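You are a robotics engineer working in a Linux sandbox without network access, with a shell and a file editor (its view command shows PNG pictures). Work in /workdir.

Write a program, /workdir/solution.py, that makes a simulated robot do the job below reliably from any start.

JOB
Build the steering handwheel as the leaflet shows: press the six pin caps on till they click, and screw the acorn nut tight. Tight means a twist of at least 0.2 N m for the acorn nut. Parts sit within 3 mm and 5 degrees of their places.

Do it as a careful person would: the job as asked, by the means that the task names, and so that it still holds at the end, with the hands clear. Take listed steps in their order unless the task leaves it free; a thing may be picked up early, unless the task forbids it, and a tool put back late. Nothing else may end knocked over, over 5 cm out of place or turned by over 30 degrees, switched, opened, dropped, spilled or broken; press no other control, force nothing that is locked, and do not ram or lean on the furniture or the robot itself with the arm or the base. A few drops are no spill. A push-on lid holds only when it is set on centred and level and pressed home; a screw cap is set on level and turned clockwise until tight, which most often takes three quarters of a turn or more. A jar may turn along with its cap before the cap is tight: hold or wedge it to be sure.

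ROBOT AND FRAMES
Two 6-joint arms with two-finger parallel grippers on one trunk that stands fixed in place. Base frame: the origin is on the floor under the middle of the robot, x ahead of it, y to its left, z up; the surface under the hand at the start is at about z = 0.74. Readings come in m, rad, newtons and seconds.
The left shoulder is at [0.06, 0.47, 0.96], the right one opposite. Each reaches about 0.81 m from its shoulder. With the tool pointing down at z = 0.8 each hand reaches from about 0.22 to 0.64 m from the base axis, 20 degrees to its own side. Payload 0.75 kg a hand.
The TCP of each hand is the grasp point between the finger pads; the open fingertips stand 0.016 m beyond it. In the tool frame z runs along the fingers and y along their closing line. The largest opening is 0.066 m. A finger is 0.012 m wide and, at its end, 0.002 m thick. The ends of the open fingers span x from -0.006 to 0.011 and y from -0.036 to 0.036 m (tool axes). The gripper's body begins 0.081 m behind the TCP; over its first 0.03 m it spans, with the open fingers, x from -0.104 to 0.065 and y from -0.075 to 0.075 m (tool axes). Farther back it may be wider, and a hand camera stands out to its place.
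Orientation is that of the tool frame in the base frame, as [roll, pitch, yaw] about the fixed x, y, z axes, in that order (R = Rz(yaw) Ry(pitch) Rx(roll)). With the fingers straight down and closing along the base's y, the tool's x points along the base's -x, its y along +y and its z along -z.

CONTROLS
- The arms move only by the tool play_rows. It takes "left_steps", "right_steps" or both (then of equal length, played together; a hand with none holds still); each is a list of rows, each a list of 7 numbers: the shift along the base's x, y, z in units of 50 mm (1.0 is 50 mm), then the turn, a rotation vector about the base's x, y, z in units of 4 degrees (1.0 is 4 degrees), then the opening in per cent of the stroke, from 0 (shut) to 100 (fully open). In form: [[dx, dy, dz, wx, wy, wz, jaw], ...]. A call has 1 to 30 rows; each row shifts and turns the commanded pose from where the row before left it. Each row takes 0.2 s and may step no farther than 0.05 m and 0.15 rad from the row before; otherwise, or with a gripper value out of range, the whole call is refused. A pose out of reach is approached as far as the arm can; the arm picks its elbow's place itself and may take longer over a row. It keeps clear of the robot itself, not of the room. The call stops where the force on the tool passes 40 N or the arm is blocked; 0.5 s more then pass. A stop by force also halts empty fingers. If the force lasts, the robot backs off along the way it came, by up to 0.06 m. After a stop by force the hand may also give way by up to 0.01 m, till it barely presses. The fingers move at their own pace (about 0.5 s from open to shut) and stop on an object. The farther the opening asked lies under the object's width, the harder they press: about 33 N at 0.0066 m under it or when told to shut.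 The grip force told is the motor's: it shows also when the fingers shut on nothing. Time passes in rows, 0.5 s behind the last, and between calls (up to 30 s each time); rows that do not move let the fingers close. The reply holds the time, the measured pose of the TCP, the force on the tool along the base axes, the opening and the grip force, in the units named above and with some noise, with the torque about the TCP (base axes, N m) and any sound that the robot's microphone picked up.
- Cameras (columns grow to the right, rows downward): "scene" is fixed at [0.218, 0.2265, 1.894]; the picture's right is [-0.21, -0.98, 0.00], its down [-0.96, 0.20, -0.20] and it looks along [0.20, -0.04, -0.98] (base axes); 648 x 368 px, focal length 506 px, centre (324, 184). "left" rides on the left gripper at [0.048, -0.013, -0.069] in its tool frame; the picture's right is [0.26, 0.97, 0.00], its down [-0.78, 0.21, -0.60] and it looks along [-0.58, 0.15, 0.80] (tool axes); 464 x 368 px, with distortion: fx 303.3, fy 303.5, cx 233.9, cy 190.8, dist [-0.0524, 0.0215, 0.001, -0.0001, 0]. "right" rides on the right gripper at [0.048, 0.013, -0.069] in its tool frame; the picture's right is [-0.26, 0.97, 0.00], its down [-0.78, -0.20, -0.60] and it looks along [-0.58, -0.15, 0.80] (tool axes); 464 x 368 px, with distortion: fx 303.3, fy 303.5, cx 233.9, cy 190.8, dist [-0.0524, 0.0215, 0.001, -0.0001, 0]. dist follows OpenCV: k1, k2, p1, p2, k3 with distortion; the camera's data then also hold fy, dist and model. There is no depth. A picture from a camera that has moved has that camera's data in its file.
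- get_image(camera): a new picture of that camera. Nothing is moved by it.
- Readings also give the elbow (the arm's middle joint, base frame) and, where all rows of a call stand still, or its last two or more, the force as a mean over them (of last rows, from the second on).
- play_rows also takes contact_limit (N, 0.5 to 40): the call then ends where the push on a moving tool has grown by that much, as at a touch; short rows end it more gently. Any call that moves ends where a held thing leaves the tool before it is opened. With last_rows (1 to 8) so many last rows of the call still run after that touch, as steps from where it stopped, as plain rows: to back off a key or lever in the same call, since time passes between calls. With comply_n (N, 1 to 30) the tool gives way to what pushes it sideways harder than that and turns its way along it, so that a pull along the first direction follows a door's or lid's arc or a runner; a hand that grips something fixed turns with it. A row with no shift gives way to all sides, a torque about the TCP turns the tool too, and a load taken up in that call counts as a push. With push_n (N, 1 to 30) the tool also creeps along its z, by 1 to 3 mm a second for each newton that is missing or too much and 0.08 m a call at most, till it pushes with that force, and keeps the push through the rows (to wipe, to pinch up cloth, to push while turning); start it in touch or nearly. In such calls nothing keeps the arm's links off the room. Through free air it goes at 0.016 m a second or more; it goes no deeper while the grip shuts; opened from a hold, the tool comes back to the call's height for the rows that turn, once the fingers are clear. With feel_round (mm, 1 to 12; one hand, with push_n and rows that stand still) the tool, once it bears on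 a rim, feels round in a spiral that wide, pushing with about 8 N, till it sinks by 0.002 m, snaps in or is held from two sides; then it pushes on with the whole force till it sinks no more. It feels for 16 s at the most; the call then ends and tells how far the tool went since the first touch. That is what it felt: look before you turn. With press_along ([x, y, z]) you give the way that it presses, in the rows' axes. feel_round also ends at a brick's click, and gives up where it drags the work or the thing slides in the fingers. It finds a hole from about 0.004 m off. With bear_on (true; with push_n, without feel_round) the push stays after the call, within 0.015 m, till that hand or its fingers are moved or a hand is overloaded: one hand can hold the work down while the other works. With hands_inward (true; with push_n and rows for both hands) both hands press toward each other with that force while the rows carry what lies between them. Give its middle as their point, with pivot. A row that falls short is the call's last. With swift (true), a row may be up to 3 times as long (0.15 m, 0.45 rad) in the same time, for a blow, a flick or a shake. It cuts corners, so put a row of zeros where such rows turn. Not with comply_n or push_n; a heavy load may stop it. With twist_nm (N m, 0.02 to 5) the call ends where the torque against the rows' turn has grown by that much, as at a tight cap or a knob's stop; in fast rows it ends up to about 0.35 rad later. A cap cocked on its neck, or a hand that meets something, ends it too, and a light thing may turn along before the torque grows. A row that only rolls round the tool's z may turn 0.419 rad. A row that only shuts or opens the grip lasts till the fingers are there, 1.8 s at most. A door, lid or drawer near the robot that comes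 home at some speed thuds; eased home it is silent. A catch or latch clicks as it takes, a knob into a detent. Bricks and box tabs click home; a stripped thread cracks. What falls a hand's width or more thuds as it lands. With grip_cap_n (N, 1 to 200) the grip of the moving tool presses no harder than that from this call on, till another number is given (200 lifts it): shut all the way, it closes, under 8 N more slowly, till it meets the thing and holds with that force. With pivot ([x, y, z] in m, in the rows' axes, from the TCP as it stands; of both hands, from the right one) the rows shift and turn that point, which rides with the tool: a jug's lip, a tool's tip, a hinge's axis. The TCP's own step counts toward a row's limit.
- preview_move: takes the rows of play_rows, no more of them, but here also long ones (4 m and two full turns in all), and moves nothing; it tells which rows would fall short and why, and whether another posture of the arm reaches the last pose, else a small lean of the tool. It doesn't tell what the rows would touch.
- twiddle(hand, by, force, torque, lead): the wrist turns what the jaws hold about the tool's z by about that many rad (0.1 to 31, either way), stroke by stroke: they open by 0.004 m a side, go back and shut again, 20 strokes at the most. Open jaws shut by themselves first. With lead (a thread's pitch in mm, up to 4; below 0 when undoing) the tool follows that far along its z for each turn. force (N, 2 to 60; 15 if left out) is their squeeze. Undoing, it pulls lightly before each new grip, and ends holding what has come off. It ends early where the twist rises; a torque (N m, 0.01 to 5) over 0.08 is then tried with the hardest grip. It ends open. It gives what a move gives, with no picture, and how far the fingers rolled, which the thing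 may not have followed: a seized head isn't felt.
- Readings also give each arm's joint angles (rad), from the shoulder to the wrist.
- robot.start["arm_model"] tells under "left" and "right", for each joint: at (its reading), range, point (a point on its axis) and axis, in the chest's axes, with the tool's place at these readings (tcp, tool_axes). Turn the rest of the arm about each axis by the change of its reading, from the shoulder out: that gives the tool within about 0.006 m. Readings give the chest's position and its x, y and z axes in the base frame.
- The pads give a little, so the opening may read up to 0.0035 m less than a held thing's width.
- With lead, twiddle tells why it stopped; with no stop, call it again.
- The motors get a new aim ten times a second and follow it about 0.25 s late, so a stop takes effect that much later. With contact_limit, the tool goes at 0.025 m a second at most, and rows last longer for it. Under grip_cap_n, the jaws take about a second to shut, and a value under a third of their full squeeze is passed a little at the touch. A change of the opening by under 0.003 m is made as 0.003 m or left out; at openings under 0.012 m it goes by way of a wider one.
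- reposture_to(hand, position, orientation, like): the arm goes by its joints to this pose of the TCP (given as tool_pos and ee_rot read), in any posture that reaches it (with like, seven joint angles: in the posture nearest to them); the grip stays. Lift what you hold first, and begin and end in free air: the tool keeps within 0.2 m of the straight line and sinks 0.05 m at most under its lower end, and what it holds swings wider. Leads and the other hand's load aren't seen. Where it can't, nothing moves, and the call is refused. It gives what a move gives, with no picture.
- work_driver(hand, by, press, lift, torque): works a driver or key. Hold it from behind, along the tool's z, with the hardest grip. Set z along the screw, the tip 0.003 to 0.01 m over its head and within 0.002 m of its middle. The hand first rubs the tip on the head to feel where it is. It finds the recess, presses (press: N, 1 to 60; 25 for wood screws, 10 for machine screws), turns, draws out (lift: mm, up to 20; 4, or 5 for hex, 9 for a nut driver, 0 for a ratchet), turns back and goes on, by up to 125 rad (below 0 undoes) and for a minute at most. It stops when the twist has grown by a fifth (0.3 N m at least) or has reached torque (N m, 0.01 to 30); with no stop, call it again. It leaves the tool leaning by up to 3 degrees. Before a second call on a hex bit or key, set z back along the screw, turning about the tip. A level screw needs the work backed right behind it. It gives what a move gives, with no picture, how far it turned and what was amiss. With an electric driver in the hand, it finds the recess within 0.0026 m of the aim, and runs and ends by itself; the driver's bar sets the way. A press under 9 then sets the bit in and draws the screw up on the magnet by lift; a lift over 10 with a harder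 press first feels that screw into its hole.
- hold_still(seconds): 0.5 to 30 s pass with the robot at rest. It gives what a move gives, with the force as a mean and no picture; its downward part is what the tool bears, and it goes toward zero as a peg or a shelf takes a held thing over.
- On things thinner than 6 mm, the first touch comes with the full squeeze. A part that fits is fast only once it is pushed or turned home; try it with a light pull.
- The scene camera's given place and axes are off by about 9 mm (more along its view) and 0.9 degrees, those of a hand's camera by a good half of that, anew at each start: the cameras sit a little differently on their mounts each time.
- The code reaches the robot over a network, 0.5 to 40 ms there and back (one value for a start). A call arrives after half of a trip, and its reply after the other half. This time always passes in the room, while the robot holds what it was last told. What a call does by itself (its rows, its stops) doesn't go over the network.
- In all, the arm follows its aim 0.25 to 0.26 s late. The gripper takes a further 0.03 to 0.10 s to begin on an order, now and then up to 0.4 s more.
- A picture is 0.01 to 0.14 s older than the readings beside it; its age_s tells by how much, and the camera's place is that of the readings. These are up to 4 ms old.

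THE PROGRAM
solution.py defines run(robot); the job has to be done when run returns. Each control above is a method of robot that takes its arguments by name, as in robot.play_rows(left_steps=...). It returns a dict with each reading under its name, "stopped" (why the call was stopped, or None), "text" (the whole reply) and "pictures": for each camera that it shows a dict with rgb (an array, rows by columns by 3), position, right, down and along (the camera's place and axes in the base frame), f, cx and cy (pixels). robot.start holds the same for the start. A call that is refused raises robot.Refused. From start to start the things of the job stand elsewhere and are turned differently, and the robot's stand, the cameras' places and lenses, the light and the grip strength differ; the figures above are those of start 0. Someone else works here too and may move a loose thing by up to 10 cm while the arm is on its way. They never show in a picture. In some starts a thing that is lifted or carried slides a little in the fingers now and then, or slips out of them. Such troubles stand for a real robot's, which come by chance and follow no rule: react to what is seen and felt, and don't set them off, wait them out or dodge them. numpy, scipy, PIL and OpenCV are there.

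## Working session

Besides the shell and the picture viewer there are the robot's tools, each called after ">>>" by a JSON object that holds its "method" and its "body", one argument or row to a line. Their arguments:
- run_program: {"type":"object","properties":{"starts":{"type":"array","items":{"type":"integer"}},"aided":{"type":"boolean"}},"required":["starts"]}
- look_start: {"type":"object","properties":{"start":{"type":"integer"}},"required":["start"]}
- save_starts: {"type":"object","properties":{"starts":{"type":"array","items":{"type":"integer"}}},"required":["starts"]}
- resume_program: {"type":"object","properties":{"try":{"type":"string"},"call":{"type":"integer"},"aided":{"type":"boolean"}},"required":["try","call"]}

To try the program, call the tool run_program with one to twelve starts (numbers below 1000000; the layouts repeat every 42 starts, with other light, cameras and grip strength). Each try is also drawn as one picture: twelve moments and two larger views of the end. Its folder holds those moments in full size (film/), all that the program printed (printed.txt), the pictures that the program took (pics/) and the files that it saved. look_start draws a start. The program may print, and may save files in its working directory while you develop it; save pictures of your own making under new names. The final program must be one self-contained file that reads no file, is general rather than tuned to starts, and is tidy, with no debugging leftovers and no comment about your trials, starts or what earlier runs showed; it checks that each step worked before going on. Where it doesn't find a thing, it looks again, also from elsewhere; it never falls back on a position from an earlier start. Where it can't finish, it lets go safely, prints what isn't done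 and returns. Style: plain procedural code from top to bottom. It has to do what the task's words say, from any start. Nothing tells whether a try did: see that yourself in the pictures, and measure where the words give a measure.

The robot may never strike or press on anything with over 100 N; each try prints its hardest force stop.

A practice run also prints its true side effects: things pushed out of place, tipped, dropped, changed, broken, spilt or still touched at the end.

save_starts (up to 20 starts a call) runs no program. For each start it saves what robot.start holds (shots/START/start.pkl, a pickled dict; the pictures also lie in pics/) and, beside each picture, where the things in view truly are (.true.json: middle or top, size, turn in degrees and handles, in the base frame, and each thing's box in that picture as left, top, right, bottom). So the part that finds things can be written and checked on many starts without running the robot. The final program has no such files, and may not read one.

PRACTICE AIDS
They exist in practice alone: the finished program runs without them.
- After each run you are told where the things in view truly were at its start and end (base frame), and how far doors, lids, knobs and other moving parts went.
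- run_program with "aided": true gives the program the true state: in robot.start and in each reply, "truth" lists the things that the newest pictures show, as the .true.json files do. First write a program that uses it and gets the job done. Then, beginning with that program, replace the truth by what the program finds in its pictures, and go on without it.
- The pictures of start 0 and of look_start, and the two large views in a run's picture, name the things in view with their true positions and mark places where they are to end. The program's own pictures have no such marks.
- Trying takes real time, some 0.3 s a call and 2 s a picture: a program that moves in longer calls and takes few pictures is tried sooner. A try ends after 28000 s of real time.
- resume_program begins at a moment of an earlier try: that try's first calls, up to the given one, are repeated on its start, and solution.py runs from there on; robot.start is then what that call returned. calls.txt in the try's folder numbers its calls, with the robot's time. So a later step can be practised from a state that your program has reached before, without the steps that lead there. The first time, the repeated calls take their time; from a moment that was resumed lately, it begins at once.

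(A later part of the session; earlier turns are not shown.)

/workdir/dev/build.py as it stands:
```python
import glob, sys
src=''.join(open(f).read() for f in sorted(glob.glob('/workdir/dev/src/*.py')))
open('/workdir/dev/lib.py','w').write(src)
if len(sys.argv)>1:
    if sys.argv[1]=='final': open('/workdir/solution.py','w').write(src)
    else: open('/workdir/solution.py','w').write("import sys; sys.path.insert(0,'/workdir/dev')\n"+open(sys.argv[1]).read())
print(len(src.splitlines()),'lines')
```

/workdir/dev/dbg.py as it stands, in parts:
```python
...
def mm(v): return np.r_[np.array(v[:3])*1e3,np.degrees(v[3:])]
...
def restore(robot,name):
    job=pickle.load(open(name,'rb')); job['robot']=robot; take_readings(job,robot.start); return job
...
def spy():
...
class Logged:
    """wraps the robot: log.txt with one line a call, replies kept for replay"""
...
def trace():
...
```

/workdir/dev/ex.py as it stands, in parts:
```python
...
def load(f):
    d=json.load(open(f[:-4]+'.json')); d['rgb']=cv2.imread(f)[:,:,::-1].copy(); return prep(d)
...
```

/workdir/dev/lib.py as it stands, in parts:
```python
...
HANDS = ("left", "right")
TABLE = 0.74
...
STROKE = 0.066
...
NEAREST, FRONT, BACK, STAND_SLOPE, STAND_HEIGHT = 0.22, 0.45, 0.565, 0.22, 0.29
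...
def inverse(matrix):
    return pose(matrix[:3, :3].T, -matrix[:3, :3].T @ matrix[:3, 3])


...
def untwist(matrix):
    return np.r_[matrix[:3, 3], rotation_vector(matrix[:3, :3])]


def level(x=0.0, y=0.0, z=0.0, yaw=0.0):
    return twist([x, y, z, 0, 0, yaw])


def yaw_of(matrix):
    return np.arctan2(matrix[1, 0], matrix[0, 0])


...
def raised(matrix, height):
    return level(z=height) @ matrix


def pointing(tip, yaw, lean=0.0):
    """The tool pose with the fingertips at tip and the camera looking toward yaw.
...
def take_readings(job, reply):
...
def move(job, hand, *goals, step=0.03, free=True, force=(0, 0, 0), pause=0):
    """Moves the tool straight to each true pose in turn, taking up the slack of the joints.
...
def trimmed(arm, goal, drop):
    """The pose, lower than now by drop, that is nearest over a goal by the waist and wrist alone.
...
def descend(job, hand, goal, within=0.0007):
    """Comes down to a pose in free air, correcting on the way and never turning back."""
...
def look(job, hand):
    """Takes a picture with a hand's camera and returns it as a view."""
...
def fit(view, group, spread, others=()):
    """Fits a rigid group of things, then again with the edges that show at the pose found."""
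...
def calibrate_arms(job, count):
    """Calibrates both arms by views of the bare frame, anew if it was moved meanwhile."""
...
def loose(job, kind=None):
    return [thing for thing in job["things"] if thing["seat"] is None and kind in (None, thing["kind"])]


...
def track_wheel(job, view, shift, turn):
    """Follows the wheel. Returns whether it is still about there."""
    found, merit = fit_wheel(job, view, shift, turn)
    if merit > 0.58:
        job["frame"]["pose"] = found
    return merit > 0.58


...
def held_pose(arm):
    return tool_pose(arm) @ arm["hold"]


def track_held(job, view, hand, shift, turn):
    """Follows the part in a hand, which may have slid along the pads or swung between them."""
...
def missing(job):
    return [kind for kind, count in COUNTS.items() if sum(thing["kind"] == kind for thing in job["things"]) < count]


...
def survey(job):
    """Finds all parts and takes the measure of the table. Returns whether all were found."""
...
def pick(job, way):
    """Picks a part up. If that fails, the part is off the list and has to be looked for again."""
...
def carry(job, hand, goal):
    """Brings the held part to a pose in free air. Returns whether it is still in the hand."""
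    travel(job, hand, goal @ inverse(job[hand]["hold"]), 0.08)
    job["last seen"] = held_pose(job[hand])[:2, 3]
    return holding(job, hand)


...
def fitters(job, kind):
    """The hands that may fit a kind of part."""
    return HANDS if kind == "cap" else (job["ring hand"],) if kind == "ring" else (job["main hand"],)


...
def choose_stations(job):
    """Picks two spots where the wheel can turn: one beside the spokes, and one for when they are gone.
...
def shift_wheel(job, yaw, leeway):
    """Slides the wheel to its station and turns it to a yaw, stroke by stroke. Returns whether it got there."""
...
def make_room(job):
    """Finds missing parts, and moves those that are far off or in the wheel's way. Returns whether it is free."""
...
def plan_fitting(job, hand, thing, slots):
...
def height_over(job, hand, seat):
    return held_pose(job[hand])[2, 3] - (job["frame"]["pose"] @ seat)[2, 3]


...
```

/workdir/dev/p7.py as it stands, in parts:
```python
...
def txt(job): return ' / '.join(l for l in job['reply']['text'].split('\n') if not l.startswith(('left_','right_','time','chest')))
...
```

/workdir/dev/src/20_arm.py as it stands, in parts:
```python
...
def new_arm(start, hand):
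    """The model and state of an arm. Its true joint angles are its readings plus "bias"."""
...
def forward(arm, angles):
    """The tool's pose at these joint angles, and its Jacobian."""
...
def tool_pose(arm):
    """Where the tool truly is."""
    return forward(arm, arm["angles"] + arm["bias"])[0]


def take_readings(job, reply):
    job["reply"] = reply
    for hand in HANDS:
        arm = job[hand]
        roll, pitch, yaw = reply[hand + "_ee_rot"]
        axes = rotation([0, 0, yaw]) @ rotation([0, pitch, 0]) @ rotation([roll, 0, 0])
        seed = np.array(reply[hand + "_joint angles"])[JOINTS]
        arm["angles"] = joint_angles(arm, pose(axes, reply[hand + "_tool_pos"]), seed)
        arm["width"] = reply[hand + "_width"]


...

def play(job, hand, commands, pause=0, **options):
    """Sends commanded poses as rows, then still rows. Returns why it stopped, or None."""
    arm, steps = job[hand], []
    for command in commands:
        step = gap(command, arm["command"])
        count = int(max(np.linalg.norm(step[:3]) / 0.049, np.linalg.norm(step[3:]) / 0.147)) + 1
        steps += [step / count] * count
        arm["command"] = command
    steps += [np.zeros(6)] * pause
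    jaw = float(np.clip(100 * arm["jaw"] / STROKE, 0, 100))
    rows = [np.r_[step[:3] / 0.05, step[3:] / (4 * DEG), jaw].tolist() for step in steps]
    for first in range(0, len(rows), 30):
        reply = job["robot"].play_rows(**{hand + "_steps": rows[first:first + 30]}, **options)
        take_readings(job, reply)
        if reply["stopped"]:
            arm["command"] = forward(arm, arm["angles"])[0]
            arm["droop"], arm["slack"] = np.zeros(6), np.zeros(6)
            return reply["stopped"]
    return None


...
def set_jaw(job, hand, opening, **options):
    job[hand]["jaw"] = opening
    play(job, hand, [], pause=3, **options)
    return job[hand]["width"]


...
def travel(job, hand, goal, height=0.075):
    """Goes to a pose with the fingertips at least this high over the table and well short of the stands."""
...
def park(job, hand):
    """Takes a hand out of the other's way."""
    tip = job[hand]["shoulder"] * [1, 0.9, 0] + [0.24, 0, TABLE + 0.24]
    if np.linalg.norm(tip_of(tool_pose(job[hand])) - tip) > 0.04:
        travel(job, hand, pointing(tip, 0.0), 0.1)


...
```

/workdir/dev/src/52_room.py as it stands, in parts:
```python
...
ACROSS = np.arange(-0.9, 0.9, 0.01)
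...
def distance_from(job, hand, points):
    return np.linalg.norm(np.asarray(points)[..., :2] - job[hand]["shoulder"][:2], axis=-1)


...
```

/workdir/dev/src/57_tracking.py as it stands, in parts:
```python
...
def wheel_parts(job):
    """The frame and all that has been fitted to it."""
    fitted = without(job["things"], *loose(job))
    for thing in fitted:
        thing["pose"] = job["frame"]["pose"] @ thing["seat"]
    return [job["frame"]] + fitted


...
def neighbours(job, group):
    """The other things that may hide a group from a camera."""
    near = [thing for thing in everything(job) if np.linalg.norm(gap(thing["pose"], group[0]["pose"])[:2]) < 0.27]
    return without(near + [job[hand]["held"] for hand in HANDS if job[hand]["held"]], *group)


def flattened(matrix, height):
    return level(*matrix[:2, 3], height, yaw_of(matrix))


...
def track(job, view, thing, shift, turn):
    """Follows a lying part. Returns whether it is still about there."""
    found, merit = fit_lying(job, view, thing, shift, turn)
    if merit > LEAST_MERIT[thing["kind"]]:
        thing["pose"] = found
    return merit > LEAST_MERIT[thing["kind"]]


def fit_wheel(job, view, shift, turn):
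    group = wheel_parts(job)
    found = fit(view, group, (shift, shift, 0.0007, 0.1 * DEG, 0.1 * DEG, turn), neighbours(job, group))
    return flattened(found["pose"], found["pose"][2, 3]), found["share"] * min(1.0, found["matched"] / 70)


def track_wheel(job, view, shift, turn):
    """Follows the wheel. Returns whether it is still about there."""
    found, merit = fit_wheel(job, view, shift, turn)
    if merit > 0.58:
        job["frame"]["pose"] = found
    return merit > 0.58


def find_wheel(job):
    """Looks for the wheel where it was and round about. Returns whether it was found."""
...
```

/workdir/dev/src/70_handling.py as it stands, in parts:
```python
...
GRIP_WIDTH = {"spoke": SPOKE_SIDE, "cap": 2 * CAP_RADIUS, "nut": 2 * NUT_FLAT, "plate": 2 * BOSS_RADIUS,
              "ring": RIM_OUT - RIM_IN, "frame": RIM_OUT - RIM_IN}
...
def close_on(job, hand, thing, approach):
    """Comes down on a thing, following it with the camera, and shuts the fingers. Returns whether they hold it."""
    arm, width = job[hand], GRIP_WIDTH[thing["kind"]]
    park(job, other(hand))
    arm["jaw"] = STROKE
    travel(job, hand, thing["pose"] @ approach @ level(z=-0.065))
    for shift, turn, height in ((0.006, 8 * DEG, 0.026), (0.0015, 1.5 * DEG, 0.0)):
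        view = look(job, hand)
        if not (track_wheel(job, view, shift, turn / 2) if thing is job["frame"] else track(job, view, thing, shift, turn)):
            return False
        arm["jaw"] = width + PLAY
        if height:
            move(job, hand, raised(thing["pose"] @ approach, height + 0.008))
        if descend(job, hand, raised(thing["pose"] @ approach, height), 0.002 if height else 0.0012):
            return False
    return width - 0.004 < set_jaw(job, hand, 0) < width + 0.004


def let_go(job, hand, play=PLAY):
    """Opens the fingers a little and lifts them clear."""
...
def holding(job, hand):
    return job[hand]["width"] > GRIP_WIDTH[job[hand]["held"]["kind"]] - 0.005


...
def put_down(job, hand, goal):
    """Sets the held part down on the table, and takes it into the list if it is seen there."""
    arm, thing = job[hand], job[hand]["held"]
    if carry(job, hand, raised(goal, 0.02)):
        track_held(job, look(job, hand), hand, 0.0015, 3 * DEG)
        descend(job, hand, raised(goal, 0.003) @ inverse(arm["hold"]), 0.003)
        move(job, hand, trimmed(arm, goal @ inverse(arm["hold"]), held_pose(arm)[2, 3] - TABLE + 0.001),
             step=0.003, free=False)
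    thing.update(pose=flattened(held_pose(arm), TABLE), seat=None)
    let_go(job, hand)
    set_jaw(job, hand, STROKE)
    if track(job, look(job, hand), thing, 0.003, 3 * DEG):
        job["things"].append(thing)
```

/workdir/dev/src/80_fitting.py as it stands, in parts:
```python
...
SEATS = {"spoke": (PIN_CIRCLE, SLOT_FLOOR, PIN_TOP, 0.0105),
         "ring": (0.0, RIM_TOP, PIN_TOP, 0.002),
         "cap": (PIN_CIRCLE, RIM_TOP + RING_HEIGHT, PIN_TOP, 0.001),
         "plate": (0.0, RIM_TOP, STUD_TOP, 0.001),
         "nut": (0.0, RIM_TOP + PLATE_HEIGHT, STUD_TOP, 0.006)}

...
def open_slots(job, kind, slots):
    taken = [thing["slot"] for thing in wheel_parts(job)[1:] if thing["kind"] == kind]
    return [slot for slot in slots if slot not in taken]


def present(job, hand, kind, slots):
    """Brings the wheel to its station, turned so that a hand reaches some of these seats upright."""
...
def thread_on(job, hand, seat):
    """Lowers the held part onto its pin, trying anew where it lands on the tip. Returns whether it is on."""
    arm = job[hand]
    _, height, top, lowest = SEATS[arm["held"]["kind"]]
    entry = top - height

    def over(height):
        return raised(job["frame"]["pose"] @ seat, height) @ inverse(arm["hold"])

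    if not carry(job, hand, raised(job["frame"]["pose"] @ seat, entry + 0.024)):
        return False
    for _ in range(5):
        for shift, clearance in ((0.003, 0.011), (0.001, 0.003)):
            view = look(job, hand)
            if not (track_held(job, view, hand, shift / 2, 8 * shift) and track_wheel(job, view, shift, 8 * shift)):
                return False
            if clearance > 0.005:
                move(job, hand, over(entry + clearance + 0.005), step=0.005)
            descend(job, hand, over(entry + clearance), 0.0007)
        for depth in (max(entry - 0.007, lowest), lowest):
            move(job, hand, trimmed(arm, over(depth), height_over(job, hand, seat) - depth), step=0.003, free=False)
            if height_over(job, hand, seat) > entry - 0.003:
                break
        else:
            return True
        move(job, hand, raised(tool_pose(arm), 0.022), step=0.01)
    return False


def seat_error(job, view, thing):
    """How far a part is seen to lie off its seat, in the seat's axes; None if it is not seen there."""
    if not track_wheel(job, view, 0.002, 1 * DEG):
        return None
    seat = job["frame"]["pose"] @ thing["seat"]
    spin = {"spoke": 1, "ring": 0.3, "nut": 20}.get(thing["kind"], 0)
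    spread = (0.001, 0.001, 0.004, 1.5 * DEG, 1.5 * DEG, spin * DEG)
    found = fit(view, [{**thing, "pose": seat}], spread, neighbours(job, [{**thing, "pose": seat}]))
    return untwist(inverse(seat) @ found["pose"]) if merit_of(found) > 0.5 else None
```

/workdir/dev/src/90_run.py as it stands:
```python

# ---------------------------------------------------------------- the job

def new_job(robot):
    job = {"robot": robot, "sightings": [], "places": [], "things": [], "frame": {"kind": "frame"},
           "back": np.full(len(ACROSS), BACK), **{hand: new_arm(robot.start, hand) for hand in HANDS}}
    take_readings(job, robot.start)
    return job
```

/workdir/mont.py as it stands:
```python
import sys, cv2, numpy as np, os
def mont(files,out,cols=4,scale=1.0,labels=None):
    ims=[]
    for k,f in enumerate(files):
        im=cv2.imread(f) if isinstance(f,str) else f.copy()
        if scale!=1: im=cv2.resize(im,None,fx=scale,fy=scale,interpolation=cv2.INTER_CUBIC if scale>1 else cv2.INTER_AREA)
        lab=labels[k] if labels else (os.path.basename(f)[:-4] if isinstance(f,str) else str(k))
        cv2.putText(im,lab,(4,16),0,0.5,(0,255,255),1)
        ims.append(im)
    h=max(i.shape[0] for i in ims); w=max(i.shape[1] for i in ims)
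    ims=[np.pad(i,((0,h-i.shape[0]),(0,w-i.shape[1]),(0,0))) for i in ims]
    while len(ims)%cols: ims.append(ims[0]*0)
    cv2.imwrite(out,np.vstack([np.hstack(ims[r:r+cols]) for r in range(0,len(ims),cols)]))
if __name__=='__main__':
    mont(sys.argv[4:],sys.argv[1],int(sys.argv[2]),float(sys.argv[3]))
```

```bash
cd /workdir; cat dev/dbg.py; ls dev; for f in p6 p7 p9; do echo "--- $f"; cat $f.py 2>/dev/null || cat dev/$f.py; done; cat dev/dry.sh; ls runs
```

```text
"""debug helpers"""
import sys; sys.path[:0]=['/workdir/dev','/workdir']
import lib, pickle, numpy as np, cv2
from lib import *
from mont import mont
np.set_printoptions(suppress=True,linewidth=200,precision=2)
def mm(v): return np.r_[np.array(v[:3])*1e3,np.degrees(v[3:])]
def overlay(view,group,others=(),zoom=True,n=368):
    e=visible_edges(view,group,others); uv=project(view,placed(inverse(view['pose'])@group[0]['pose'],e[:,:3]))
    im=np.clip(view['image'][:,:,::-1],0,255).astype(np.uint8); M=np.eye(3)[:2]; size=im.shape[1::-1]
    if zoom and len(uv):
        lo,hi=uv.min(0),uv.max(0); c=(lo+hi)/2; r=min(max((hi-lo).max()*.6,25),230); s=n/2/r
        M=np.array([[s,0,n/2-s*c[0]],[0,s,n/2-s*c[1]]]); size=(n,n)
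    im=cv2.warpAffine(im,M,size,flags=cv2.INTER_CUBIC)
    for u in uv: cv2.circle(im,tuple(np.round(M@np.r_[u,1]).astype(int)),0 if M[0,0]<1.5 else 1,(0,255,0),-1)
    return im
def picture(view):
    im=np.clip(view['image'][:,:,::-1],0,255).astype(np.uint8).copy()
    cv2.drawContours(im,cv2.findContours(view['open'],cv2.RETR_LIST,cv2.CHAIN_APPROX_NONE)[0],-1,(255,0,255),1)
    return im
class Fake:
    def get_image(s,camera): return {'pictures':{camera:s.pic}}
def truth_pose(t):
    yaw=np.radians(t['yaw']); T=level(*t['centre'][:2],t['foot_top_z'][0],yaw)
    return T@level(0.0077) if t['name']=='wheel spoke' else T
def save(job,name):
    pickle.dump({k:v for k,v in job.items() if k!='robot'},open(name,'wb'))
def restore(robot,name):
    job=pickle.load(open(name,'rb')); job['robot']=robot; take_readings(job,robot.start); return job
def truth(job,cam='scene'):
    return job['robot'].get_image(camera=cam)['truth']
def say(job,h,goal,tag=''):
    r=job['reply']; print(tag,'err',mm(gap(tool_pose(job[h]),goal)),'F',r.get(h+'_mean force',r[h+'_ft_force']),'w',r[h+'_width'],r['stopped'] or '',r.get('sound',''))
KIND={'wheel spoke':'spoke','pin cap':'cap','acorn nut':'nut','hub plate':'plate','face ring':'ring'}
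def cheat(job,tr):
    job['frame']={'kind':'frame','pose':job['places'][-1].copy()}
    job['things']=[{'kind':KIND[t['name']],'pose':truth_pose(t),'seat':None} for t in tr if t['name'] in KIND]
FITS=[]; VIEWS=[]; KEEP=[]
def spy():
    f0=lib.fit_edges; f1=lib.fit
    def fe(view,expected,edges,spread):
        r=f0(view,expected,edges,spread)
        if sys._getframe(1).f_code.co_name!="fit": note(view,expected,edges,r,sys._getframe(1).f_code.co_name)
        return r
    def ff(view,group,spread,others=()):
        r=f1(view,group,spread,others)
        if sys._getframe(2).f_code.co_name=="spot_parts": return r
        sh=r['pose']@inverse(group[0]['pose'])
        note(view,group[0]['pose'],visible_edges(view,[{**t,'pose':sh@t['pose']} for t in group],others),r,sys._getframe(1).f_code.co_name+' '+group[0]['kind']); return r
    def note(view,expected,e,r,name):
        uv=project(view,placed(inverse(view['pose'])@r['pose'],e[:,:3])); im=np.clip(view['image'][:,:,::-1],0,255).astype(np.uint8).copy()
        ok=refine(view,inverse(view['pose'])@r['pose'],e,np.full(6,1e-7),np.zeros(6),(2,))[2] if len(e) else []
        for u,k in zip(uv,ok): cv2.circle(im,tuple(np.round(u).astype(int)),0,(0,255,0) if k else (255,0,255),-1)
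        VIEWS.append((name,view,expected,e,r)) if KEEP else 0
        d=mm(untwist(inverse(expected)@r['pose']))
        cv2.putText(im,'%d %s %s q%.2f n%d'%(len(FITS),name,view['hand'][0],r['share'],r['matched']),(3,348),0,.45,(0,255,255)); cv2.putText(im,' '.join('%.1f'%x for x in d),(3,364),0,.45,(0,255,255))
        import os; os.makedirs('fits',exist_ok=True); cv2.imwrite('fits/%03d.png'%len(FITS),im); FITS.append((name,r['share'],r['matched'],d))
    lib.fit_edges=fe; lib.fit=ff; lib.SPY=True
import os, time as _time
class Logged:
    """wraps the robot: log.txt with one line a call, replies kept for replay"""
    def __init__(s,robot): s.r=robot; s.start=robot.start; s.Refused=robot.Refused; s.n=0; s.f=open('log.txt','w'); s.rec=open('rec.pkl','wb'); pickle.dump(robot.start,s.rec); s.truth=robot.start.get('truth')
    def note(s,*a): print('    ',*a,file=s.f,flush=True)
    def __getattr__(s,name):
        def call(**k):
            st=[]; f=sys._getframe(1)
            while f and f.f_code.co_filename.endswith('lib.py') or f and f.f_code.co_name in('run',) : st.append(f.f_code.co_name); f=f.f_back
            st='>'.join(x for x in st[::-1] if x not in('run','play','look','<genexpr>','<listcomp>'))
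            r=getattr(s.r,name)(**k); s.n+=1; pickle.dump((name,r),s.rec); s.rec.flush(); s.truth=r.get('truth') or s.truth
            h=k.get('hand') or k.get('camera') or ('left' if 'left_steps' in k else 'right'); line='%d %.0fs %s %s %s'%(s.n,r.get('time',0),name[:4],h[0],st)
            if name!='get_image':
                line+=' p%s F%s w%.1f'%(np.round(np.array(r[h+'_tool_pos'])*1e3).astype(int),np.round(r[h+'_ft_force']).astype(int),r[h+'_width']*1e3)
                extra=[l for l in r['text'].split('\n') if not l.startswith(('left_','right_','time','chest'))]
                if r['stopped']: line+=' STOP '+str(r['stopped'])[:150]
                if r.get('sound'): line+=' SOUND '+str(r['sound'])
                if name!='play_rows' or 'push_n' in k: line+=' | '+' / '.join(extra)[:400]
            print(line,file=s.f,flush=True); return r
        return call
class Replay:
    class Refused(Exception): pass
    def __init__(s,folder):
        s.f=open(folder+'/rec.pkl','rb'); s.start=pickle.load(s.f); s.n=0; s.truth=s.start.get('truth'); s.hook=None
    def note(s,*a): pass
    def __getattr__(s,name):
        def call(**k):
            n,r=pickle.load(s.f); s.n+=1; s.truth=r.get('truth') or s.truth
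            assert n==name,(s.n,n,name)
            if s.hook: s.hook(s.n)
            return r
        return call
def draw(job,s=330):
    im=np.full((int(.7*s),int(1.5*s),3),235,np.uint8); P=lambda p:(int((.75-p[1])*s),int((.85-p[0])*s))
    def discs(d,c,t=1):
        for x in d: cv2.circle(im,P(x),int(x[2]*s),c,t)
    if 'edges' in job: n,r,l=job['edges']; cv2.rectangle(im,P((n,r)),P((1,l)),(90,90,90))
    cv2.polylines(im,[np.array([P(p) for p in zip(job['back'],ACROSS)])],False,(200,0,200))
    for h in HANDS: discs([np.r_[job[h]['shoulder'][:2],HANDY]],(200,200,120))
    if 'stations' in job: discs(wheel_room(job,2)[[0,5,-1]],(0,160,0))
    for t in everything(job): discs(footprint(t),(0,0,255) if 'stations' in job and t.get('seat',0) is None and (blocking(job,t) or remote(job,t)) else (0,0,0),1 if t['kind'] in('frame','ring','nut') else -1)
    return im
def true_of(job,thing):
    tr=[t for t in job['robot'].truth or [] if KIND.get(t['name'],t['name'].split()[-1])==thing['kind']]
    c=placed(thing['pose'],np.array([-.0077*(thing['kind']=='spoke'),0,BOUNDS[thing['kind']][2]/2]))
    if not tr: return 'no truth'
    t=min(tr,key=lambda t:np.linalg.norm(np.array(t['centre'])-c)); per={'spoke':360,'cap':1e-9,'plate':1e-9}.get(thing['kind'],60)
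    return 'true-est %s yaw %.0f tilt %s'%(np.round((np.array(t['centre'])-c)*1e3).astype(int),wrapped(t['yaw']-np.degrees(yaw_of(thing['pose'])),per),t['tilt'])
def trace():
    import functools
    def wrap(name,after):
        f=getattr(lib,name)
        def g(job,*a,**k):
            r=f(job,*a,**k)
            try: s=after(job,r,*a,**k)
            except Exception as e: s='trace error %r'%e
            job['robot'].note(name,s); return r
        setattr(lib,name,g)
    last=lambda:'#%d q%.2f n%d d%s'%(len(FITS)-1,*FITS[-1][1:3],FITS[-1][3].round(1)) if FITS else ''
    wrap('track',lambda job,r,v,t,*a:'%s %s %s %s'%(t['kind'],r,last(),true_of(job,t)))
    wrap('track_wheel',lambda job,r,*a:'%s %s %s'%(r,last(),true_of(job,job['frame'])))
    wrap('track_held',lambda job,r,v,h,*a:'%s %s %s'%(r,last(),true_of(job,job[h]['held'])))
    wrap('confirm',lambda job,r,t:'%s %s %s %s'%(t['kind'],r,last(),true_of(job,t)))
    wrap('pick',lambda job,r,w:'%s %s %s cost %.1f lean %.0f'%(w['thing']['kind'],w['hand'],r,w['cost'],np.degrees(np.arccos(-w['approach'][2,2].clip(-1,1)))))
    wrap('height_over',lambda job,r,h,seat:'%s'%mm(untwist(inverse(job['frame']['pose']@seat)@held_pose(job[h]))).round(1))
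    wrap('seat_error',lambda job,r,v,t:'%s %s %s'%(t['kind'],None if r is None else mm(r).round(1),last()))
    for n in ('thread_on','shift_wheel','make_room','search','find_wheel','survey','calibrate_arms','relocate'): wrap(n,lambda job,r,*a:str(r))
    wrap('best_stroke',lambda job,r,ch:'%s share %.2f of %s'%(r[0],r[2],mm(ch).round()))
def mark(job,tag):
    n=job['robot'].n; save(job,'job_%s.pkl'%tag); print('mark',tag,n,'t=%.0f'%job['reply']['time'],flush=True); job['robot'].note('MARK',tag,n)

def replay(folder,probe):
    """runs a probe offline on recorded replies, in /tmp/replay"""
    import importlib,shutil; shutil.rmtree('/tmp/replay',ignore_errors=True); os.makedirs('/tmp/replay'); os.chdir('/tmp/replay')
    try: importlib.import_module(probe).run(Replay(folder))
    except (EOFError,AssertionError) as e: print('replay ended',repr(e))
__pycache__
build.py
dbg.py
dry.sh
ex.py
lib.py
p1.py
p2.py
p3.py
p4.py
p5.py
p6.py
p7.py
p8.py
p9.py
plt.py
src
t1.py
t10.py
t11.py
t12.py
t13.py
t14.py
t15.py
t16.py
t17.py
t18.py
t19.py
t2.py
t20.py
t21.py
t22.py
t23.py
t24.py
t25.py
t26.py
t27.py
t28.py
t29.py
t3.py
t30.py
t31.py
t32.py
t33.py
t34.py
t4.py
t5.py
t6.py
t7.py
t8.py
t9.py
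--- p6
from dbg import *
def run(robot):
    robot=Logged(robot); spy(); trace(); job=lib.new_job(robot); L=lib
    print(L.calibrate_arms(job,5)); print(L.survey(job),np.round(job['edges'],3)); mark(job,'survey')
    L.choose_stations(job); print(job['stations']); print(L.make_room(job)); mark(job,'room')
    print(L.shift_wheel(job,yaw_of(job['frame']['pose']),.012)); print(L.calibrate_arms(job,3)); mark(job,'station')
    cv2.imwrite('plan.png',draw(job))
    for slots in ((0,2,4),(1,3,5)):
        while open_slots(job,'spoke',slots):
            sl=open_slots(job,'spoke',slots); h='right'
            if not (L.make_room(job) and L.present(job,h,'spoke',sl)): print('no room'); return
            th=min(loose(job,'spoke'),key=lambda t:distance_from(job,h,t['pose'][:3,3])); way=plan_fitting(job,h,th,sl)
            if not L.pick(job,way): print('pick failed'); continue
            ok=L.thread_on(job,h,way['seat']); 
            if not ok: print('thread failed'); return
            L.let_go(job,h,.01); set_jaw(job,h,STROKE); th.update(seat=way['seat'],slot=way['slot']); e=L.seat_error(job,look(job,h),th); job['things'].append(th)
            print(way['slot'],None if e is None else mm(e).round(1))
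    mark(job,'spokes')
--- p7
from dbg import *
def txt(job): return ' / '.join(l for l in job['reply']['text'].split('\n') if not l.startswith(('left_','right_','time','chest')))
def take(job,kind,slots):
    L=lib; sl=open_slots(job,kind,slots); L.make_room(job)
    h,th=min(itertools.product(fitters(job,kind),loose(job,kind)),key=lambda p:distance_from(job,p[0],p[1]['pose'][:3,3]))
    print(kind,h,'present',L.present(job,h,kind,sl),end=' '); way=plan_fitting(job,h,th,sl)
    ok=L.pick(job,way); print('pick',ok,job[h]['width'],end=' '); ok=ok and L.thread_on(job,h,way['seat']); print('thread',ok,'h %.1f'%(1e3*height_over(job,h,way['seat'])))
    return ok,h,th,way
def done(job,h,th,way):
    lib.let_go(job,h,.01); set_jaw(job,h,STROKE); th.update(seat=way['seat'],slot=way['slot']); e=lib.seat_error(job,look(job,h),th); job['things'].append(th); print(' seat',None if e is None else mm(e).round(1))
def run(robot):
    robot=Logged(robot); spy(); trace(); job=restore(robot,'/workdir/runs/017_start1/job_prering.pkl'); L=lib
    ok,h,th,way=take(job,'ring',(0,))
    if not ok: return
    done(job,h,th,way); mark(job,'ring')
    for i in range(2):
        ok,h,th,way=take(job,'cap',range(6)); arm=job[h]
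        if not ok: return
        t=tool_pose(arm)
        for F in (5,10,15,20,25):
            move(job,h,t,force=(0,0,-F),free=False,pause=2); print('  F',F,mm(untwist(inverse(job['frame']['pose']@way['seat'])@held_pose(arm))).round(1),job['reply'][h+'_ft_force'],txt(job))
            if 'click' in job['reply']['text']: break
        move(job,h,tool_pose(arm),free=False); done(job,h,th,way)
    mark(job,'caps'); print(list(job['reply']))
    ok,h,th,way=take(job,'plate',(0,))
    if not ok: return
    done(job,h,th,way); mark(job,'plate')
    ok,h,th,way=take(job,'nut',(0,)); save(job,'job_nut.pkl'); pickle.dump(way['seat'],open('seat.pkl','wb')); print(robot.n, job['reply'][h+'_ft_force'])
--- p9
from dbg import *
from p7 import txt
def run(robot):
    robot=Logged(robot); spy(); trace(); job=restore(robot,'/workdir/runs/019_start1/job_plate.pkl'); L=lib
    h='right'; arm=job[h]; th=loose(job,'nut')[0]; way=plan_fitting(job,h,th,(0,)); L.pick(job,way); seat=way['seat']; E=.0119
    over=lambda z:raised(job['frame']['pose']@seat,z)@inverse(arm['hold']); rel=lambda:mm(untwist(inverse(job['frame']['pose']@seat)@held_pose(arm))).round(1)
    carry(job,h,raised(job['frame']['pose']@seat,E+.024))
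    for c in (.011,.003):
        v=look(job,h); L.track_held(job,v,h,.001,.02); L.track_wheel(job,v,.002,.02); descend(job,h,over(E+c))
    move(job,h,trimmed(arm,over(.007),height_over(job,h,seat)-.007),step=.003,free=False); print(rel(),robot.n); save(job,'job_on.pkl'); pickle.dump(seat,open('seat.pkl','wb'))
    for i in range(8):
        r=robot.twiddle(hand=h,by=6.3,force=20,torque=.35,lead=1.5); take_readings(job,r); v=look(job,h)
        print(i,r['time'],rel(),r['right_width'],r['right_ft_force'],r['stopped'],txt(job),[(t['centre'],t['yaw'],t['tilt']) for t in robot.truth if t['name'] in('acorn nut','wheel frame')])
        if 'twist' in r['text'] and i>0 and 'no stop' not in r['text']: pass
    print(list(r))
export OMP_NUM_THREADS=1 OPENBLAS_NUM_THREADS=1; cd /workdir/dev; python build.py
A=("$@"); n=$(( (${#A[@]}+1)/2 ))
(python t32.py ${A[@]:0:$n} > /tmp/a.txt 2>&1 &  python t32.py ${A[@]:$n} > /tmp/b.txt 2>&1; wait); cat /tmp/a.txt /tmp/b.txt | sed 's/ ~[rl]/~/g; s/ R\([a-z]\)/ \1/g; s/ L\([a-z]\)/ \U\1/g' | cut -c1-170
004_start0
005_start1
005_start19
005_start8
005_start9
006_start1
007_start1
008_start0
009_start1
010_start1
011_start1
012_start1
013_start0
013_start12
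013_start16
013_start21
013_start25
013_start3
013_start30
013_start8
014_start16
015_start1
016_start1
017_start1
018_start1
019_start1
020_start1
```

View /workdir/start0/pics/000_scene.png

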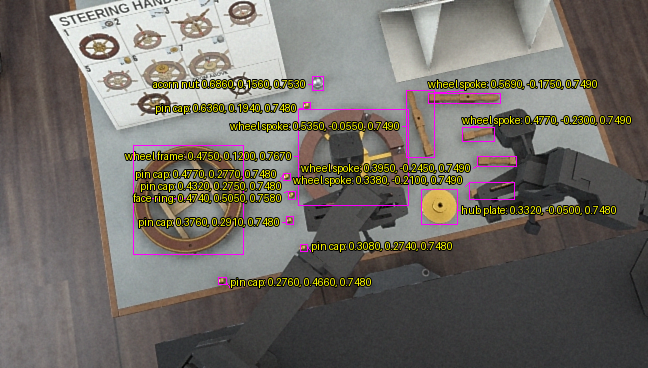

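```bash
cd /workdir; cut -c1-700 runs/020_start1/printed.txt; ls runs/020_start1; grep -n "snap" runs/019_start1/printed.txt | cut -c1-300; sed -n 1,12p runs/019_start1/printed.txt | cut -c1-250
```

```text
[ 0.5  0.2  9.5 -1.   0.1 -0.2] 22
0 930.1 [-2.4  1.9 10.2 -1.5  0.3  0. ] 0.0394 [1.1, 0.8, -0.1] None fingers rolled: 6.301 / strokes: 3 [([0.364, -0.086, 0.767], 151.0, 0), ([0.364, -0.086, 0.802], -148.0, 0)]
1 957.0 [-2.1  2.2  9.9 -1.3  0.6  0.2] 0.0405 [-0.2, 0.1, -0.5] None fingers rolled: 6.301 / strokes: 3 [([0.365, -0.086, 0.767], 152.0, 0), ([0.365, -0.086, 0.801], -148.0, 0)]
2 984.0 [-1.5  1.6  9.7 -1.3  0.6  0.3] 0.0405 [1.0, 1.6, 0.8] None fingers rolled: 6.301 / strokes: 3 [([0.365, -0.086, 0.767], 152.0, 0), ([0.365, -0.086, 0.799], -148.0, 0)]
3 1011.2 [-1.6  1.2 10.6 -1.6  0.5 -0.4] 0.0405 [-0.6, -1.5, -0.2] None fingers rolled: 6.301 / strokes: 3 [([0.364, -0.086, 0.767], 152.0, 0), ([0.364, -0.086, 0.798], -149.0, 0)]
4 1038.5 [-3.4  1.2  9.3 -2.   0.3 -0.8] 0.0394 [-0.1, -0.7, -0.1] None fingers rolled: 6.301 / strokes: 3 [([0.363, -0.087, 0.767], 151.0, 0), ([0.363, -0.087, 0.796], -149.0, 0)]
5 1065.5 [-4.3 -0.5  1.4 -2.9 -0.  -1.2] 0.0398 [0.0, -1.0, 0.1] None fingers rolled: 6.301 / strokes: 3 [([0.361, -0.088, 0.767], 151.0, 0), ([0.361, -0.088, 0.795], -150.0, 0)]
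6 1101.1 [   2.2   -2.9   -3.2   -2.4   -2.1 -132. ] 0.0609 [0.5, 0.6, 0.3] the twist at the wrist rose to the torque asked for fingers rolled: 0.524 / strokes: 2 / stopped: the twist at the wrist rose to the torque asked for [([0.364, -0.089, 0.767], 149.0, 0), ([0.364, -0.089, 0.795], -160.0, 0)]
7 1113.5 [   1.2   -2.3   -3.6   -2.5   -1.7 -135.2] 0.0398 [0.8, 0.2, -0.1] the twist at the wrist rose to the torque asked for fingers rolled: 0.0 / strokes: 2 / stopped: the twist at the wrist rose to the torque asked for [([0.364, -0.089, 0.767], 149.0, 0), ([0.364, -0.089, 0.795], -163.0, 0)]
['stopped', 'text', 'time', 'left_tool_pos', 'left_ee_rot', 'left_ft_force', 'left_mean force', 'left_torque', 'left_width', 'left_gripper_force', 'left_joint angles', 'left_elbow', 'right_tool_pos', 'right_ee_rot', 'right_ft_force', 'right_mean force', 'right_torque', 'right_width', 'right_gripper_force', 'right_joint angles', 'right_elbow', 'chest position', 'chest axes', 'fingers rolled', 'strokes', 'truth', 'pictures']
calls.txt
film
film.png
fits
job_on.pkl
log.txt
pics
printed.txt
rec.pkl
seat.pkl
solution.py
8:  F 20 [-0.7  0.1 -0.8  0.8  0.  -0.8] [2.6, -5.8, 16.5] left joints allow a turn about the tool's z of: [2.967, -3.142] / heard: snap
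16:  F 25 [-1.7  0.5 -3.   1.2 -0.6 -0.7] [-1.9, -2.4, 20.0] left joints allow a turn about the tool's z of: [3.665, -2.269] / heard: snap
ring left present True pick True 0.032 thread True h 3.1
 seat [-0.6  0.6  0.7 -0.3  0.3 -0. ]
mark ring 33 t=702
cap left present True pick True 0.015 thread True h 3.0
  F 5 [ 0.5  0.3  2.8  0.3  0.2 -0. ] [-2.0, 2.4, 6.9] left joints allow a turn about the tool's z of: [2.967, -3.142]
  F 10 [ 0.4  0.2  2.9  0.3  0.2 -0. ] [-0.6, -0.1, 5.5] left joints allow a turn about the tool's z of: [2.967, -3.142]
  F 15 [-0.2  0.1  2.2  0.6  0.  -0.2] [1.5, -5.6, 6.7] left joints allow a turn about the tool's z of: [2.967, -3.142]
  F 20 [-0.7  0.1 -0.8  0.8  0.  -0.8] [2.6, -5.8, 16.5] left joints allow a turn about the tool's z of: [2.967, -3.142] / heard: snap
  F 25 [-0.8  0.2 -1.   0.9  0.1 -0.5] [2.7, -7.9, 14.2] left joints allow a turn about the tool's z of: [2.967, -3.142]
 seat [ 0.6 -0.   0.5 -0.2  0.  -0. ]
cap left present True pick True 0.0143 thread True h 3.8
  F 5 [ 0.   0.1  2.8  0.4 -0.3 -0.1] [-1.6, 2.8, 6.1] left joints allow a turn about the tool's z of: [3.665, -2.269]
```

```bash
cd /workdir; cat > dev/p10.py <<'EOF'
from dbg import *
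from p7 import txt
def run(robot):
    robot=Logged(robot); spy(); trace(); job=restore(robot,'/workdir/runs/019_start1/job_plate.pkl'); L=lib
    h='right'; arm=job[h]; th=loose(job,'nut')[0]; way=plan_fitting(job,h,th,(0,)); L.pick(job,way); seat=way['seat']; E=.0119
    over=lambda z:raised(job['frame']['pose']@seat,z)@inverse(arm['hold']); rel=lambda:mm(untwist(inverse(job['frame']['pose']@seat)@held_pose(arm))).round(1)
    carry(job,h,raised(job['frame']['pose']@seat,E+.024))
    for c in (.011,.003):
        v=look(job,h); L.track_held(job,v,h,.001,.02); L.track_wheel(job,v,.002,.02); descend(job,h,over(E+c))
    move(job,h,trimmed(arm,over(.007),height_over(job,h,seat)-.007),step=.003,free=False); print(rel(),robot.n)
    for by,tq in [(12.57,.1),(12.57,.1),(12.57,.1),(2,.1),(2,.15),(2,.2),(2,.25),(2,.3),(2,.4),(2,.5),(2,.7),(2,1.),(2,1.5)]:
        r=robot.twiddle(hand=h,by=by,force=20,torque=tq,lead=1.5); take_readings(job,r); tqr=r['right_torque']; v=look(job,h)
        print(tq,rel(),r['right_width'],tqr,txt(job)[:200],[(t['centre'][2],t['yaw']) for t in robot.truth if t['name'] in('acorn nut','wheel frame')])
EOF
python dev/build.py dev/p10.py
```

```text
1641 lines
```

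>>> {"method": "resume_program", "body": {
  "try": "019_start1",
  "call": 775,
  "aided": true
}}

```text
start 1: the program ran to its end; ended at 1216 s after 55 calls; force stops 0; side effects: wheel nut is still touched; picture: runs/021_start1/film.png
truly, at the start (base frame, m): wheel frame middle [0.475, -0.08, 0.767], turned -90.0 degrees; wheel spoke middle [0.385, -0.423, 0.749], turned -89.0 degrees; wheel spoke middle [0.301, -0.405, 0.749], turned 82.0 degrees; wheel spoke middle [0.42, -0.446, 0.749], turned -90.0 degrees; wheel spoke middle [0.48, -0.377, 0.749], turned -88.0 degrees; wheel spoke middle [0.537, -0.372, 0.749], turned -92.0 degrees; wheel spoke middle [0.593, -0.418, 0.749], turned -81.0 degrees; face ring middle [0.496, 0.237, 0.758], turned -89.0 degrees; hub plate middle [0.322, -0.262, 0.748], turned -91.0 degrees; pin cap middle [0.464, 0.082, 0.748], turned 47.0 degrees; pin cap middle [0.453, 0.439, 0.748], turned -80.0 degrees; pin cap middle [0.327, 0.333, 0.748], turned -135.0 degrees; pin cap middle [0.322, 0.438, 0.748], turned 44.0 degrees; pin cap middle [0.323, 0.214, 0.748], turned 68.0 degrees; pin cap middle [0.307, -0.047, 0.748], turned -30.0 degrees; acorn nut middle [0.315, 0.066, 0.753], turned -111.0 degrees
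truly, at the end (base frame, m): wheel frame middle [0.376, -0.089, 0.767], turned 151.0 degrees; wheel spoke middle [0.289, -0.142, 0.757], turned -149.0 degrees; wheel spoke middle [0.374, 0.012, 0.757], turned 91.0 degrees; wheel spoke middle [0.464, -0.138, 0.757], turned -29.0 degrees; wheel spoke middle [0.287, -0.04, 0.757], turned 151.0 degrees; wheel spoke middle [0.462, -0.038, 0.757], turned 31.0 degrees; wheel spoke middle [0.378, -0.191, 0.757], turned -89.0 degrees; face ring middle [0.375, -0.089, 0.77], turned -89.0 degrees; hub plate middle [0.376, -0.089, 0.774], turned -158.0 degrees; pin cap middle [0.355, 0.151, 0.748], turned 91.0 degrees; pin cap middle [0.453, 0.439, 0.748], turned -80.0 degrees; pin cap middle [0.281, -0.037, 0.782], turned -143.0 degrees; pin cap middle [0.374, 0.019, 0.782], turned 0.0 degrees; pin cap middle [0.323, 0.214, 0.748], turned 68.0 degrees; pin cap middle [0.307, 0.138, 0.748], turned -26.0 degrees; acorn nut middle [0.376, -0.089, 0.795], turned -156.0 degrees
[-0.2  0.6  9.4 -0.9  0.1  0.1] 29
0.1 [-3.2  1.3  7.2 -1.7  0.1  2.4] 0.0394 [-0.01, 0.0, 0.0] fingers rolled: 12.566 / strokes: 5 [(0.767, 151.0), (0.801, -146.0)]
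0.1 [ 4.2 -3.7  3.7 -1.9  0.1  5.6] 0.0653 [0.09, -0.01, -0.01] fingers rolled: 12.566 / strokes: 5 [(0.767, 151.0), (0.798, -143.0)]
0.1 [-0.3 -0.2  6.6 -1.5  0.1  8.5] 0.0656 [-0.04, 0.02, 0.02] fingers rolled: 12.566 / strokes: 5 [(0.767, 151.0), (0.795, -140.0)]
0.1 [-0.2  0.   6.5 -2.   0.1 -5.9] 0.0394 [0.05, -0.03, 0.02] fingers rolled: 0.14 / strokes: 2 / stopped: the twist at the wrist rose to the torque asked for [(0.767, 151.0), (0.795, -155.0)]
0.15 [-0.8  2.1  6.1 -1.5  0.2 -7.1] 0.0398 [-0.07, 0.02, 0.03] fingers rolled: 0.0 / strokes: 2 / stopped: the twist at the wrist rose to the torque asked for [(0.767, 151.0), (0.795, -155.0)]
0.2 [-2.5  2.4  6.  -1.5  0.  -9.3] 0.0398 [0.1, -0.01, -0.01] fingers rolled: 0.0 / strokes: 2 / stopped: the twist at the wrist rose to the torque asked for [(0.767, 151.0), (0.795, -155.0)]
0.25 [ -3.1   3.5   2.7  -1.5   0.7 -34.2] 0.018 [0.02, -0.13, 0.09] fingers rolled: 0.122 / strokes: 1 / stopped: the grip shut on nothing [(0.767, 151.0), (0.795, -156.0)]
0.3 [-1.6  1.6  9.  -0.3  0.5 50.9] 0.0653 [0.0, 0.07, -0.02] fingers rolled: 0.646 / strokes: 2 / stopped: the twist at the wrist rose to the torque asked for [(0.767, 151.0), (0.795, -156.0)]
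0.4 [-7.3  4.8  8.7 -0.3  1.1 27.7] 0.0 [-0.08, 0.05, 0.01] fingers rolled: 0.105 / strokes: 1 / stopped: the grip shut on nothing [(0.767, 151.0), (0.795, -156.0)]
0.5 [-7.5  4.5  8.5 -0.4  1.  27.7] 0.0 [0.0, 0.06, -0.02] fingers rolled: 0.0 / strokes: 0 / stopped: the jaws are shut, and hold nothing [(0.767, 151.0), (0.795, -156.0)]
0.7 [-7.6  4.3  8.3 -0.4  1.  27.7] 0.0 [-0.03, 0.11, -0.01] fingers rolled: 0.0 / strokes: 0 / stopped: the jaws are shut, and hold nothing [(0.767, 151.0), (0.795, -156.0)]
1.0 [-7.7  3.9  8.1 -0.4  1.  27.7] 0.0 [0.0, 0.02, -0.03] fingers rolled: 0.0 / strokes: 0 / stopped: the jaws are shut, and hold nothing [(0.767, 151.0), (0.795, -156.0)]
1.5 [-7.8  3.8  8.1 -0.5  1.1 27.8] 0.0 [0.02, 0.03, 0.01] fingers rolled: 0.0 / strokes: 0 / stopped: the jaws are shut, and hold nothing [(0.767, 151.0), (0.795, -156.0)]
```

```bash
cd /workdir/dev/src; python - <<'EOF'
import re
def sub(f,a,b,n=1):
    s=open(f).read(); assert s.count(a)>=1,(f,a); open(f,'w').write(s.replace(a,b,n))
sub('20_arm.py','''    job["reply"] = reply
    for hand''','''    job["reply"] = reply
    job["heard"] += reply.get("heard") or ""
    for hand''')
sub('20_arm.py','''def play(job, hand''','''def forget_command(arm):
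    """After a stop, or a move of the robot's own, the command is taken to be where the tool is."""
    arm["command"], arm["droop"], arm["slack"] = forward(arm, arm["angles"])[0], np.zeros(6), np.zeros(6)


def play(job, hand''')
sub('20_arm.py','''            arm["command"] = forward(arm, arm["angles"])[0]
            arm["droop"], arm["slack"] = np.zeros(6), np.zeros(6)
''','''            forget_command(arm)
''')
sub('52_room.py','''            arm["jaw"] = STROKE
            travel(job, hand, tool, 0.085)''','''            arm["jaw"] = 0 if arm["held"] else STROKE
            travel(job, hand, tool, 0.085)''')
sub('57_tracking.py','found["matched"] / 70','found["matched"] / 45')
sub('57_tracking.py','''    if merit > 0.58:
        job["frame"]["pose"] = found
''','''    if merit > 0.58:
        job["frame"]["pose"] = found
        wheel_parts(job)
''')
sub('70_handling.py','''        if not (track_wheel(job, view, shift, turn / 2) if thing is job["frame"] else track(job, view, thing, shift, turn)):
            return False''','''        lies = any(thing is part for part in loose(job))
        if not (track(job, view, thing, shift, turn) if lies else track_wheel(job, view, shift, turn / 2)):
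            return False''')
sub('70_handling.py','''    """Sets the held part down on the table, and''','''    """Sets the held part down on the table or its rest, and''')
sub('70_handling.py','held_pose(arm)[2, 3] - TABLE + 0.001','held_pose(arm)[2, 3] - goal[2, 3] + 0.001')
sub('70_handling.py','flattened(held_pose(arm), TABLE), seat=None','flattened(held_pose(arm), goal[2, 3]), seat=None')
sub('80_fitting.py','STUD_TOP, 0.006)}','STUD_TOP, 0.007)}\nPITCH, TIGHT = 0.0015, 0.35')
sub('80_fitting.py','''        for depth in (max(entry - 0.007, lowest), lowest):
            move(job, hand, trimmed(arm, over(depth), height_over(job, hand, seat) - depth), step=0.003, free=False)
            if height_over(job, hand, seat) > entry - 0.003:
                break
''','''        for depth in sorted({max(entry - 0.007, lowest), lowest}, reverse=True):
            move(job, hand, trimmed(arm, over(depth), height_over(job, hand, seat) - depth), step=0.003, free=False)
            if height_over(job, hand, seat) > depth + min(0.005, 0.8 * (entry - depth)):
                break
''')
sub('80_fitting.py','''        move(job, hand, raised(tool_pose(arm), 0.022), step=0.01)
    return False
''','''        move(job, hand, raised(tool_pose(arm), entry + 0.022 - height_over(job, hand, seat)), step=0.01)
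    return False


def press_home(job, hand):
    """Pushes the tool down harder and harder till a cap clicks. Returns whether it did."""
    tool = tool_pose(job[hand])
    for force in (18, 25, 32, 39):
        if "snap" not in job["heard"]:
            move(job, hand, tool, force=(0, 0, -force), free=False, pause=2)
    move(job, hand, tool_pose(job[hand]), free=False)
    return "snap" in job["heard"]


def screw_down(job, hand, nut):
    """Turns the nut, held on its stud, and takes a fresh grip now and then. Returns whether it is tight."""
    arm, height, tight = job[hand], nut["seat"][2, 3] - SEATS["nut"][1], False
    grip = pointing([0, 0, 0.003], np.pi / 6)
    for _ in range(10):
        reply = job["robot"].twiddle(hand=hand, by=3 * np.pi, force=20, torque=TIGHT, lead=1000 * PITCH)
        take_readings(job, reply)
        forget_command(arm)
        was_tight, tight = tight, "twist" in (reply["stopped"] or "")
        height = max(0.0, height - PITCH * reply["fingers rolled"] / (2 * np.pi))
        yaw = yaw_of(inverse(job["frame"]["pose"]) @ tool_pose(arm) @ inverse(grip))
        nut["seat"] = level(z=SEATS["nut"][1] + height, yaw=yaw)
        arm["width"] = GRIP_WIDTH["nut"]
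        let_go(job, hand)
        if tight and was_tight:
            return height < 0.003
        wheel_parts(job)
        if not close_on(job, hand, nut, grip):
            return False
    return False
''')
sub('80_fitting.py','''    seat = job["frame"]["pose"] @ thing["seat"]
    spin''','''    seat = thing["pose"]
    spin''')
sub('80_fitting.py','''    found = fit(view, [{**thing, "pose": seat}], spread, neighbours(job, [{**thing, "pose": seat}]))''','''    found = fit(view, [thing], spread, neighbours(job, [thing]))''')
open('80_fitting.py','a').write('''

def fit_part(job, kind, slots):
    """Tries to fit a part to one of these seats."""
    if not make_room(job):
        return False
    hand, thing = min(itertools.product(fitters(job, kind), loose(job, kind)),
                      key=lambda pair: distance_from(job, pair[0], pair[1]["pose"][:3, 3]))
    if not present(job, hand, kind, slots):
        find_wheel(job)
        return False
    arm, way = job[hand], plan_fitting(job, hand, thing, slots)
    if way["cost"] == np.inf or not pick(job, way):
        return False
    job["heard"] = ""
    if not thread_on(job, hand, way["seat"]):
        if holding(job, hand):
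            put_down(job, hand, way["from"])
        else:
            let_go(job, hand)
        find_wheel(job)
        return False
    thing.update(seat=way["seat"], slot=way["slot"], fast=True)
    job["things"].append(thing)
    if kind == "nut":
        thing["seat"], arm["held"] = raised(way["seat"], 0.0092), None
        thing["fast"] = screw_down(job, hand, thing)
    else:
        if kind == "cap":
            thing["fast"] = press_home(job, hand)
        let_go(job, hand, 0.01)
    set_jaw(job, hand, STROKE)
    seat_error(job, look(job, hand), thing)
    return thing["fast"]
''')
open('90_run.py','w').write('''

# ---------------------------------------------------------------- the job

STEPS = (("spoke", (0, 2, 4)), ("spoke", (1, 3, 5)), ("ring", (0,)), ("cap", range(6)), ("plate", (0,)), ("nut", (0,)))


def new_job(robot):
    job = {"robot": robot, "sightings": [], "places": [], "things": [], "frame": {"kind": "frame"}, "heard": "",
           "back": np.full(len(ACROSS), BACK), **{hand: new_arm(robot.start, hand) for hand in HANDS}}
    take_readings(job, robot.start)
    return job


def prepare(job):
    """Finds everything and sets the frame where it can be worked on. Returns what went wrong, or None."""
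    if not calibrate_arms(job, 5):
        return "the wheel frame was not found"
    if not survey(job):
        return "not found: " + ", ".join(missing(job))
    choose_stations(job)
    for _ in range(4):
        if make_room(job) and shift_wheel(job, yaw_of(job["frame"]["pose"]), 0.012) and calibrate_arms(job, 3):
            return None
        find_wheel(job)
    return "the frame could not be set in a free place"


def build(job):
    """Takes the leaflet's steps in their order. Returns what went wrong, or None."""
    for kind, slots in STEPS:
        if kind != "spoke":
            del job["stations"][:-1]
        for _ in range(len(slots) + 6):
            if open_slots(job, kind, slots):
                fit_part(job, kind, open_slots(job, kind, slots))
        if open_slots(job, kind, slots):
            return f"a {kind} could not be fitted"
    return None


def run(robot):
    job = new_job(robot)
    trouble = prepare(job) or build(job)
    for hand in HANDS:
        park(job, hand)
    print("The handwheel is built." if trouble is None else "Not done: " + trouble)
''')
EOF
cd /workdir; cat > dev/p10.py <<'EOF'
from dbg import *
from p7 import txt
def run(robot):
    robot=Logged(robot); spy(); trace(); L=lib; job=pickle.load(open('/workdir/runs/019_start1/job_plate.pkl','rb')); job['robot']=robot; job['heard']=''; take_readings(job,robot.start)
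    L.TIGHT=.1
    print(L.fit_part(job,'nut',(0,))); h='right'; arm=job[h]; nut=job['things'][-1]
    grip = pointing([0, 0, 0.003], np.pi / 6)
    for tq in (.15,.2,.25,.3,.4,.5,.7,1.,1.5):
        ok=L.close_on(job,h,nut,grip)
        r=robot.twiddle(hand=h,by=1,force=20,torque=tq,lead=1.5); take_readings(job,r); forget_command(arm); s=txt(job)[:200]
        nut['seat']=level(z=nut['seat'][2,3],yaw=yaw_of(inverse(job["frame"]["pose"]) @ tool_pose(arm) @ inverse(grip))); arm['width']=.026; L.let_go(job,h); look(job,h); wheel_parts(job)
        print(tq,ok,s,[(t['centre'][2],t['yaw']) for t in robot.truth if t['name'] in('acorn nut','wheel frame')])
EOF
python dev/build.py dev/p10.py
```

```text
1753 lines
```

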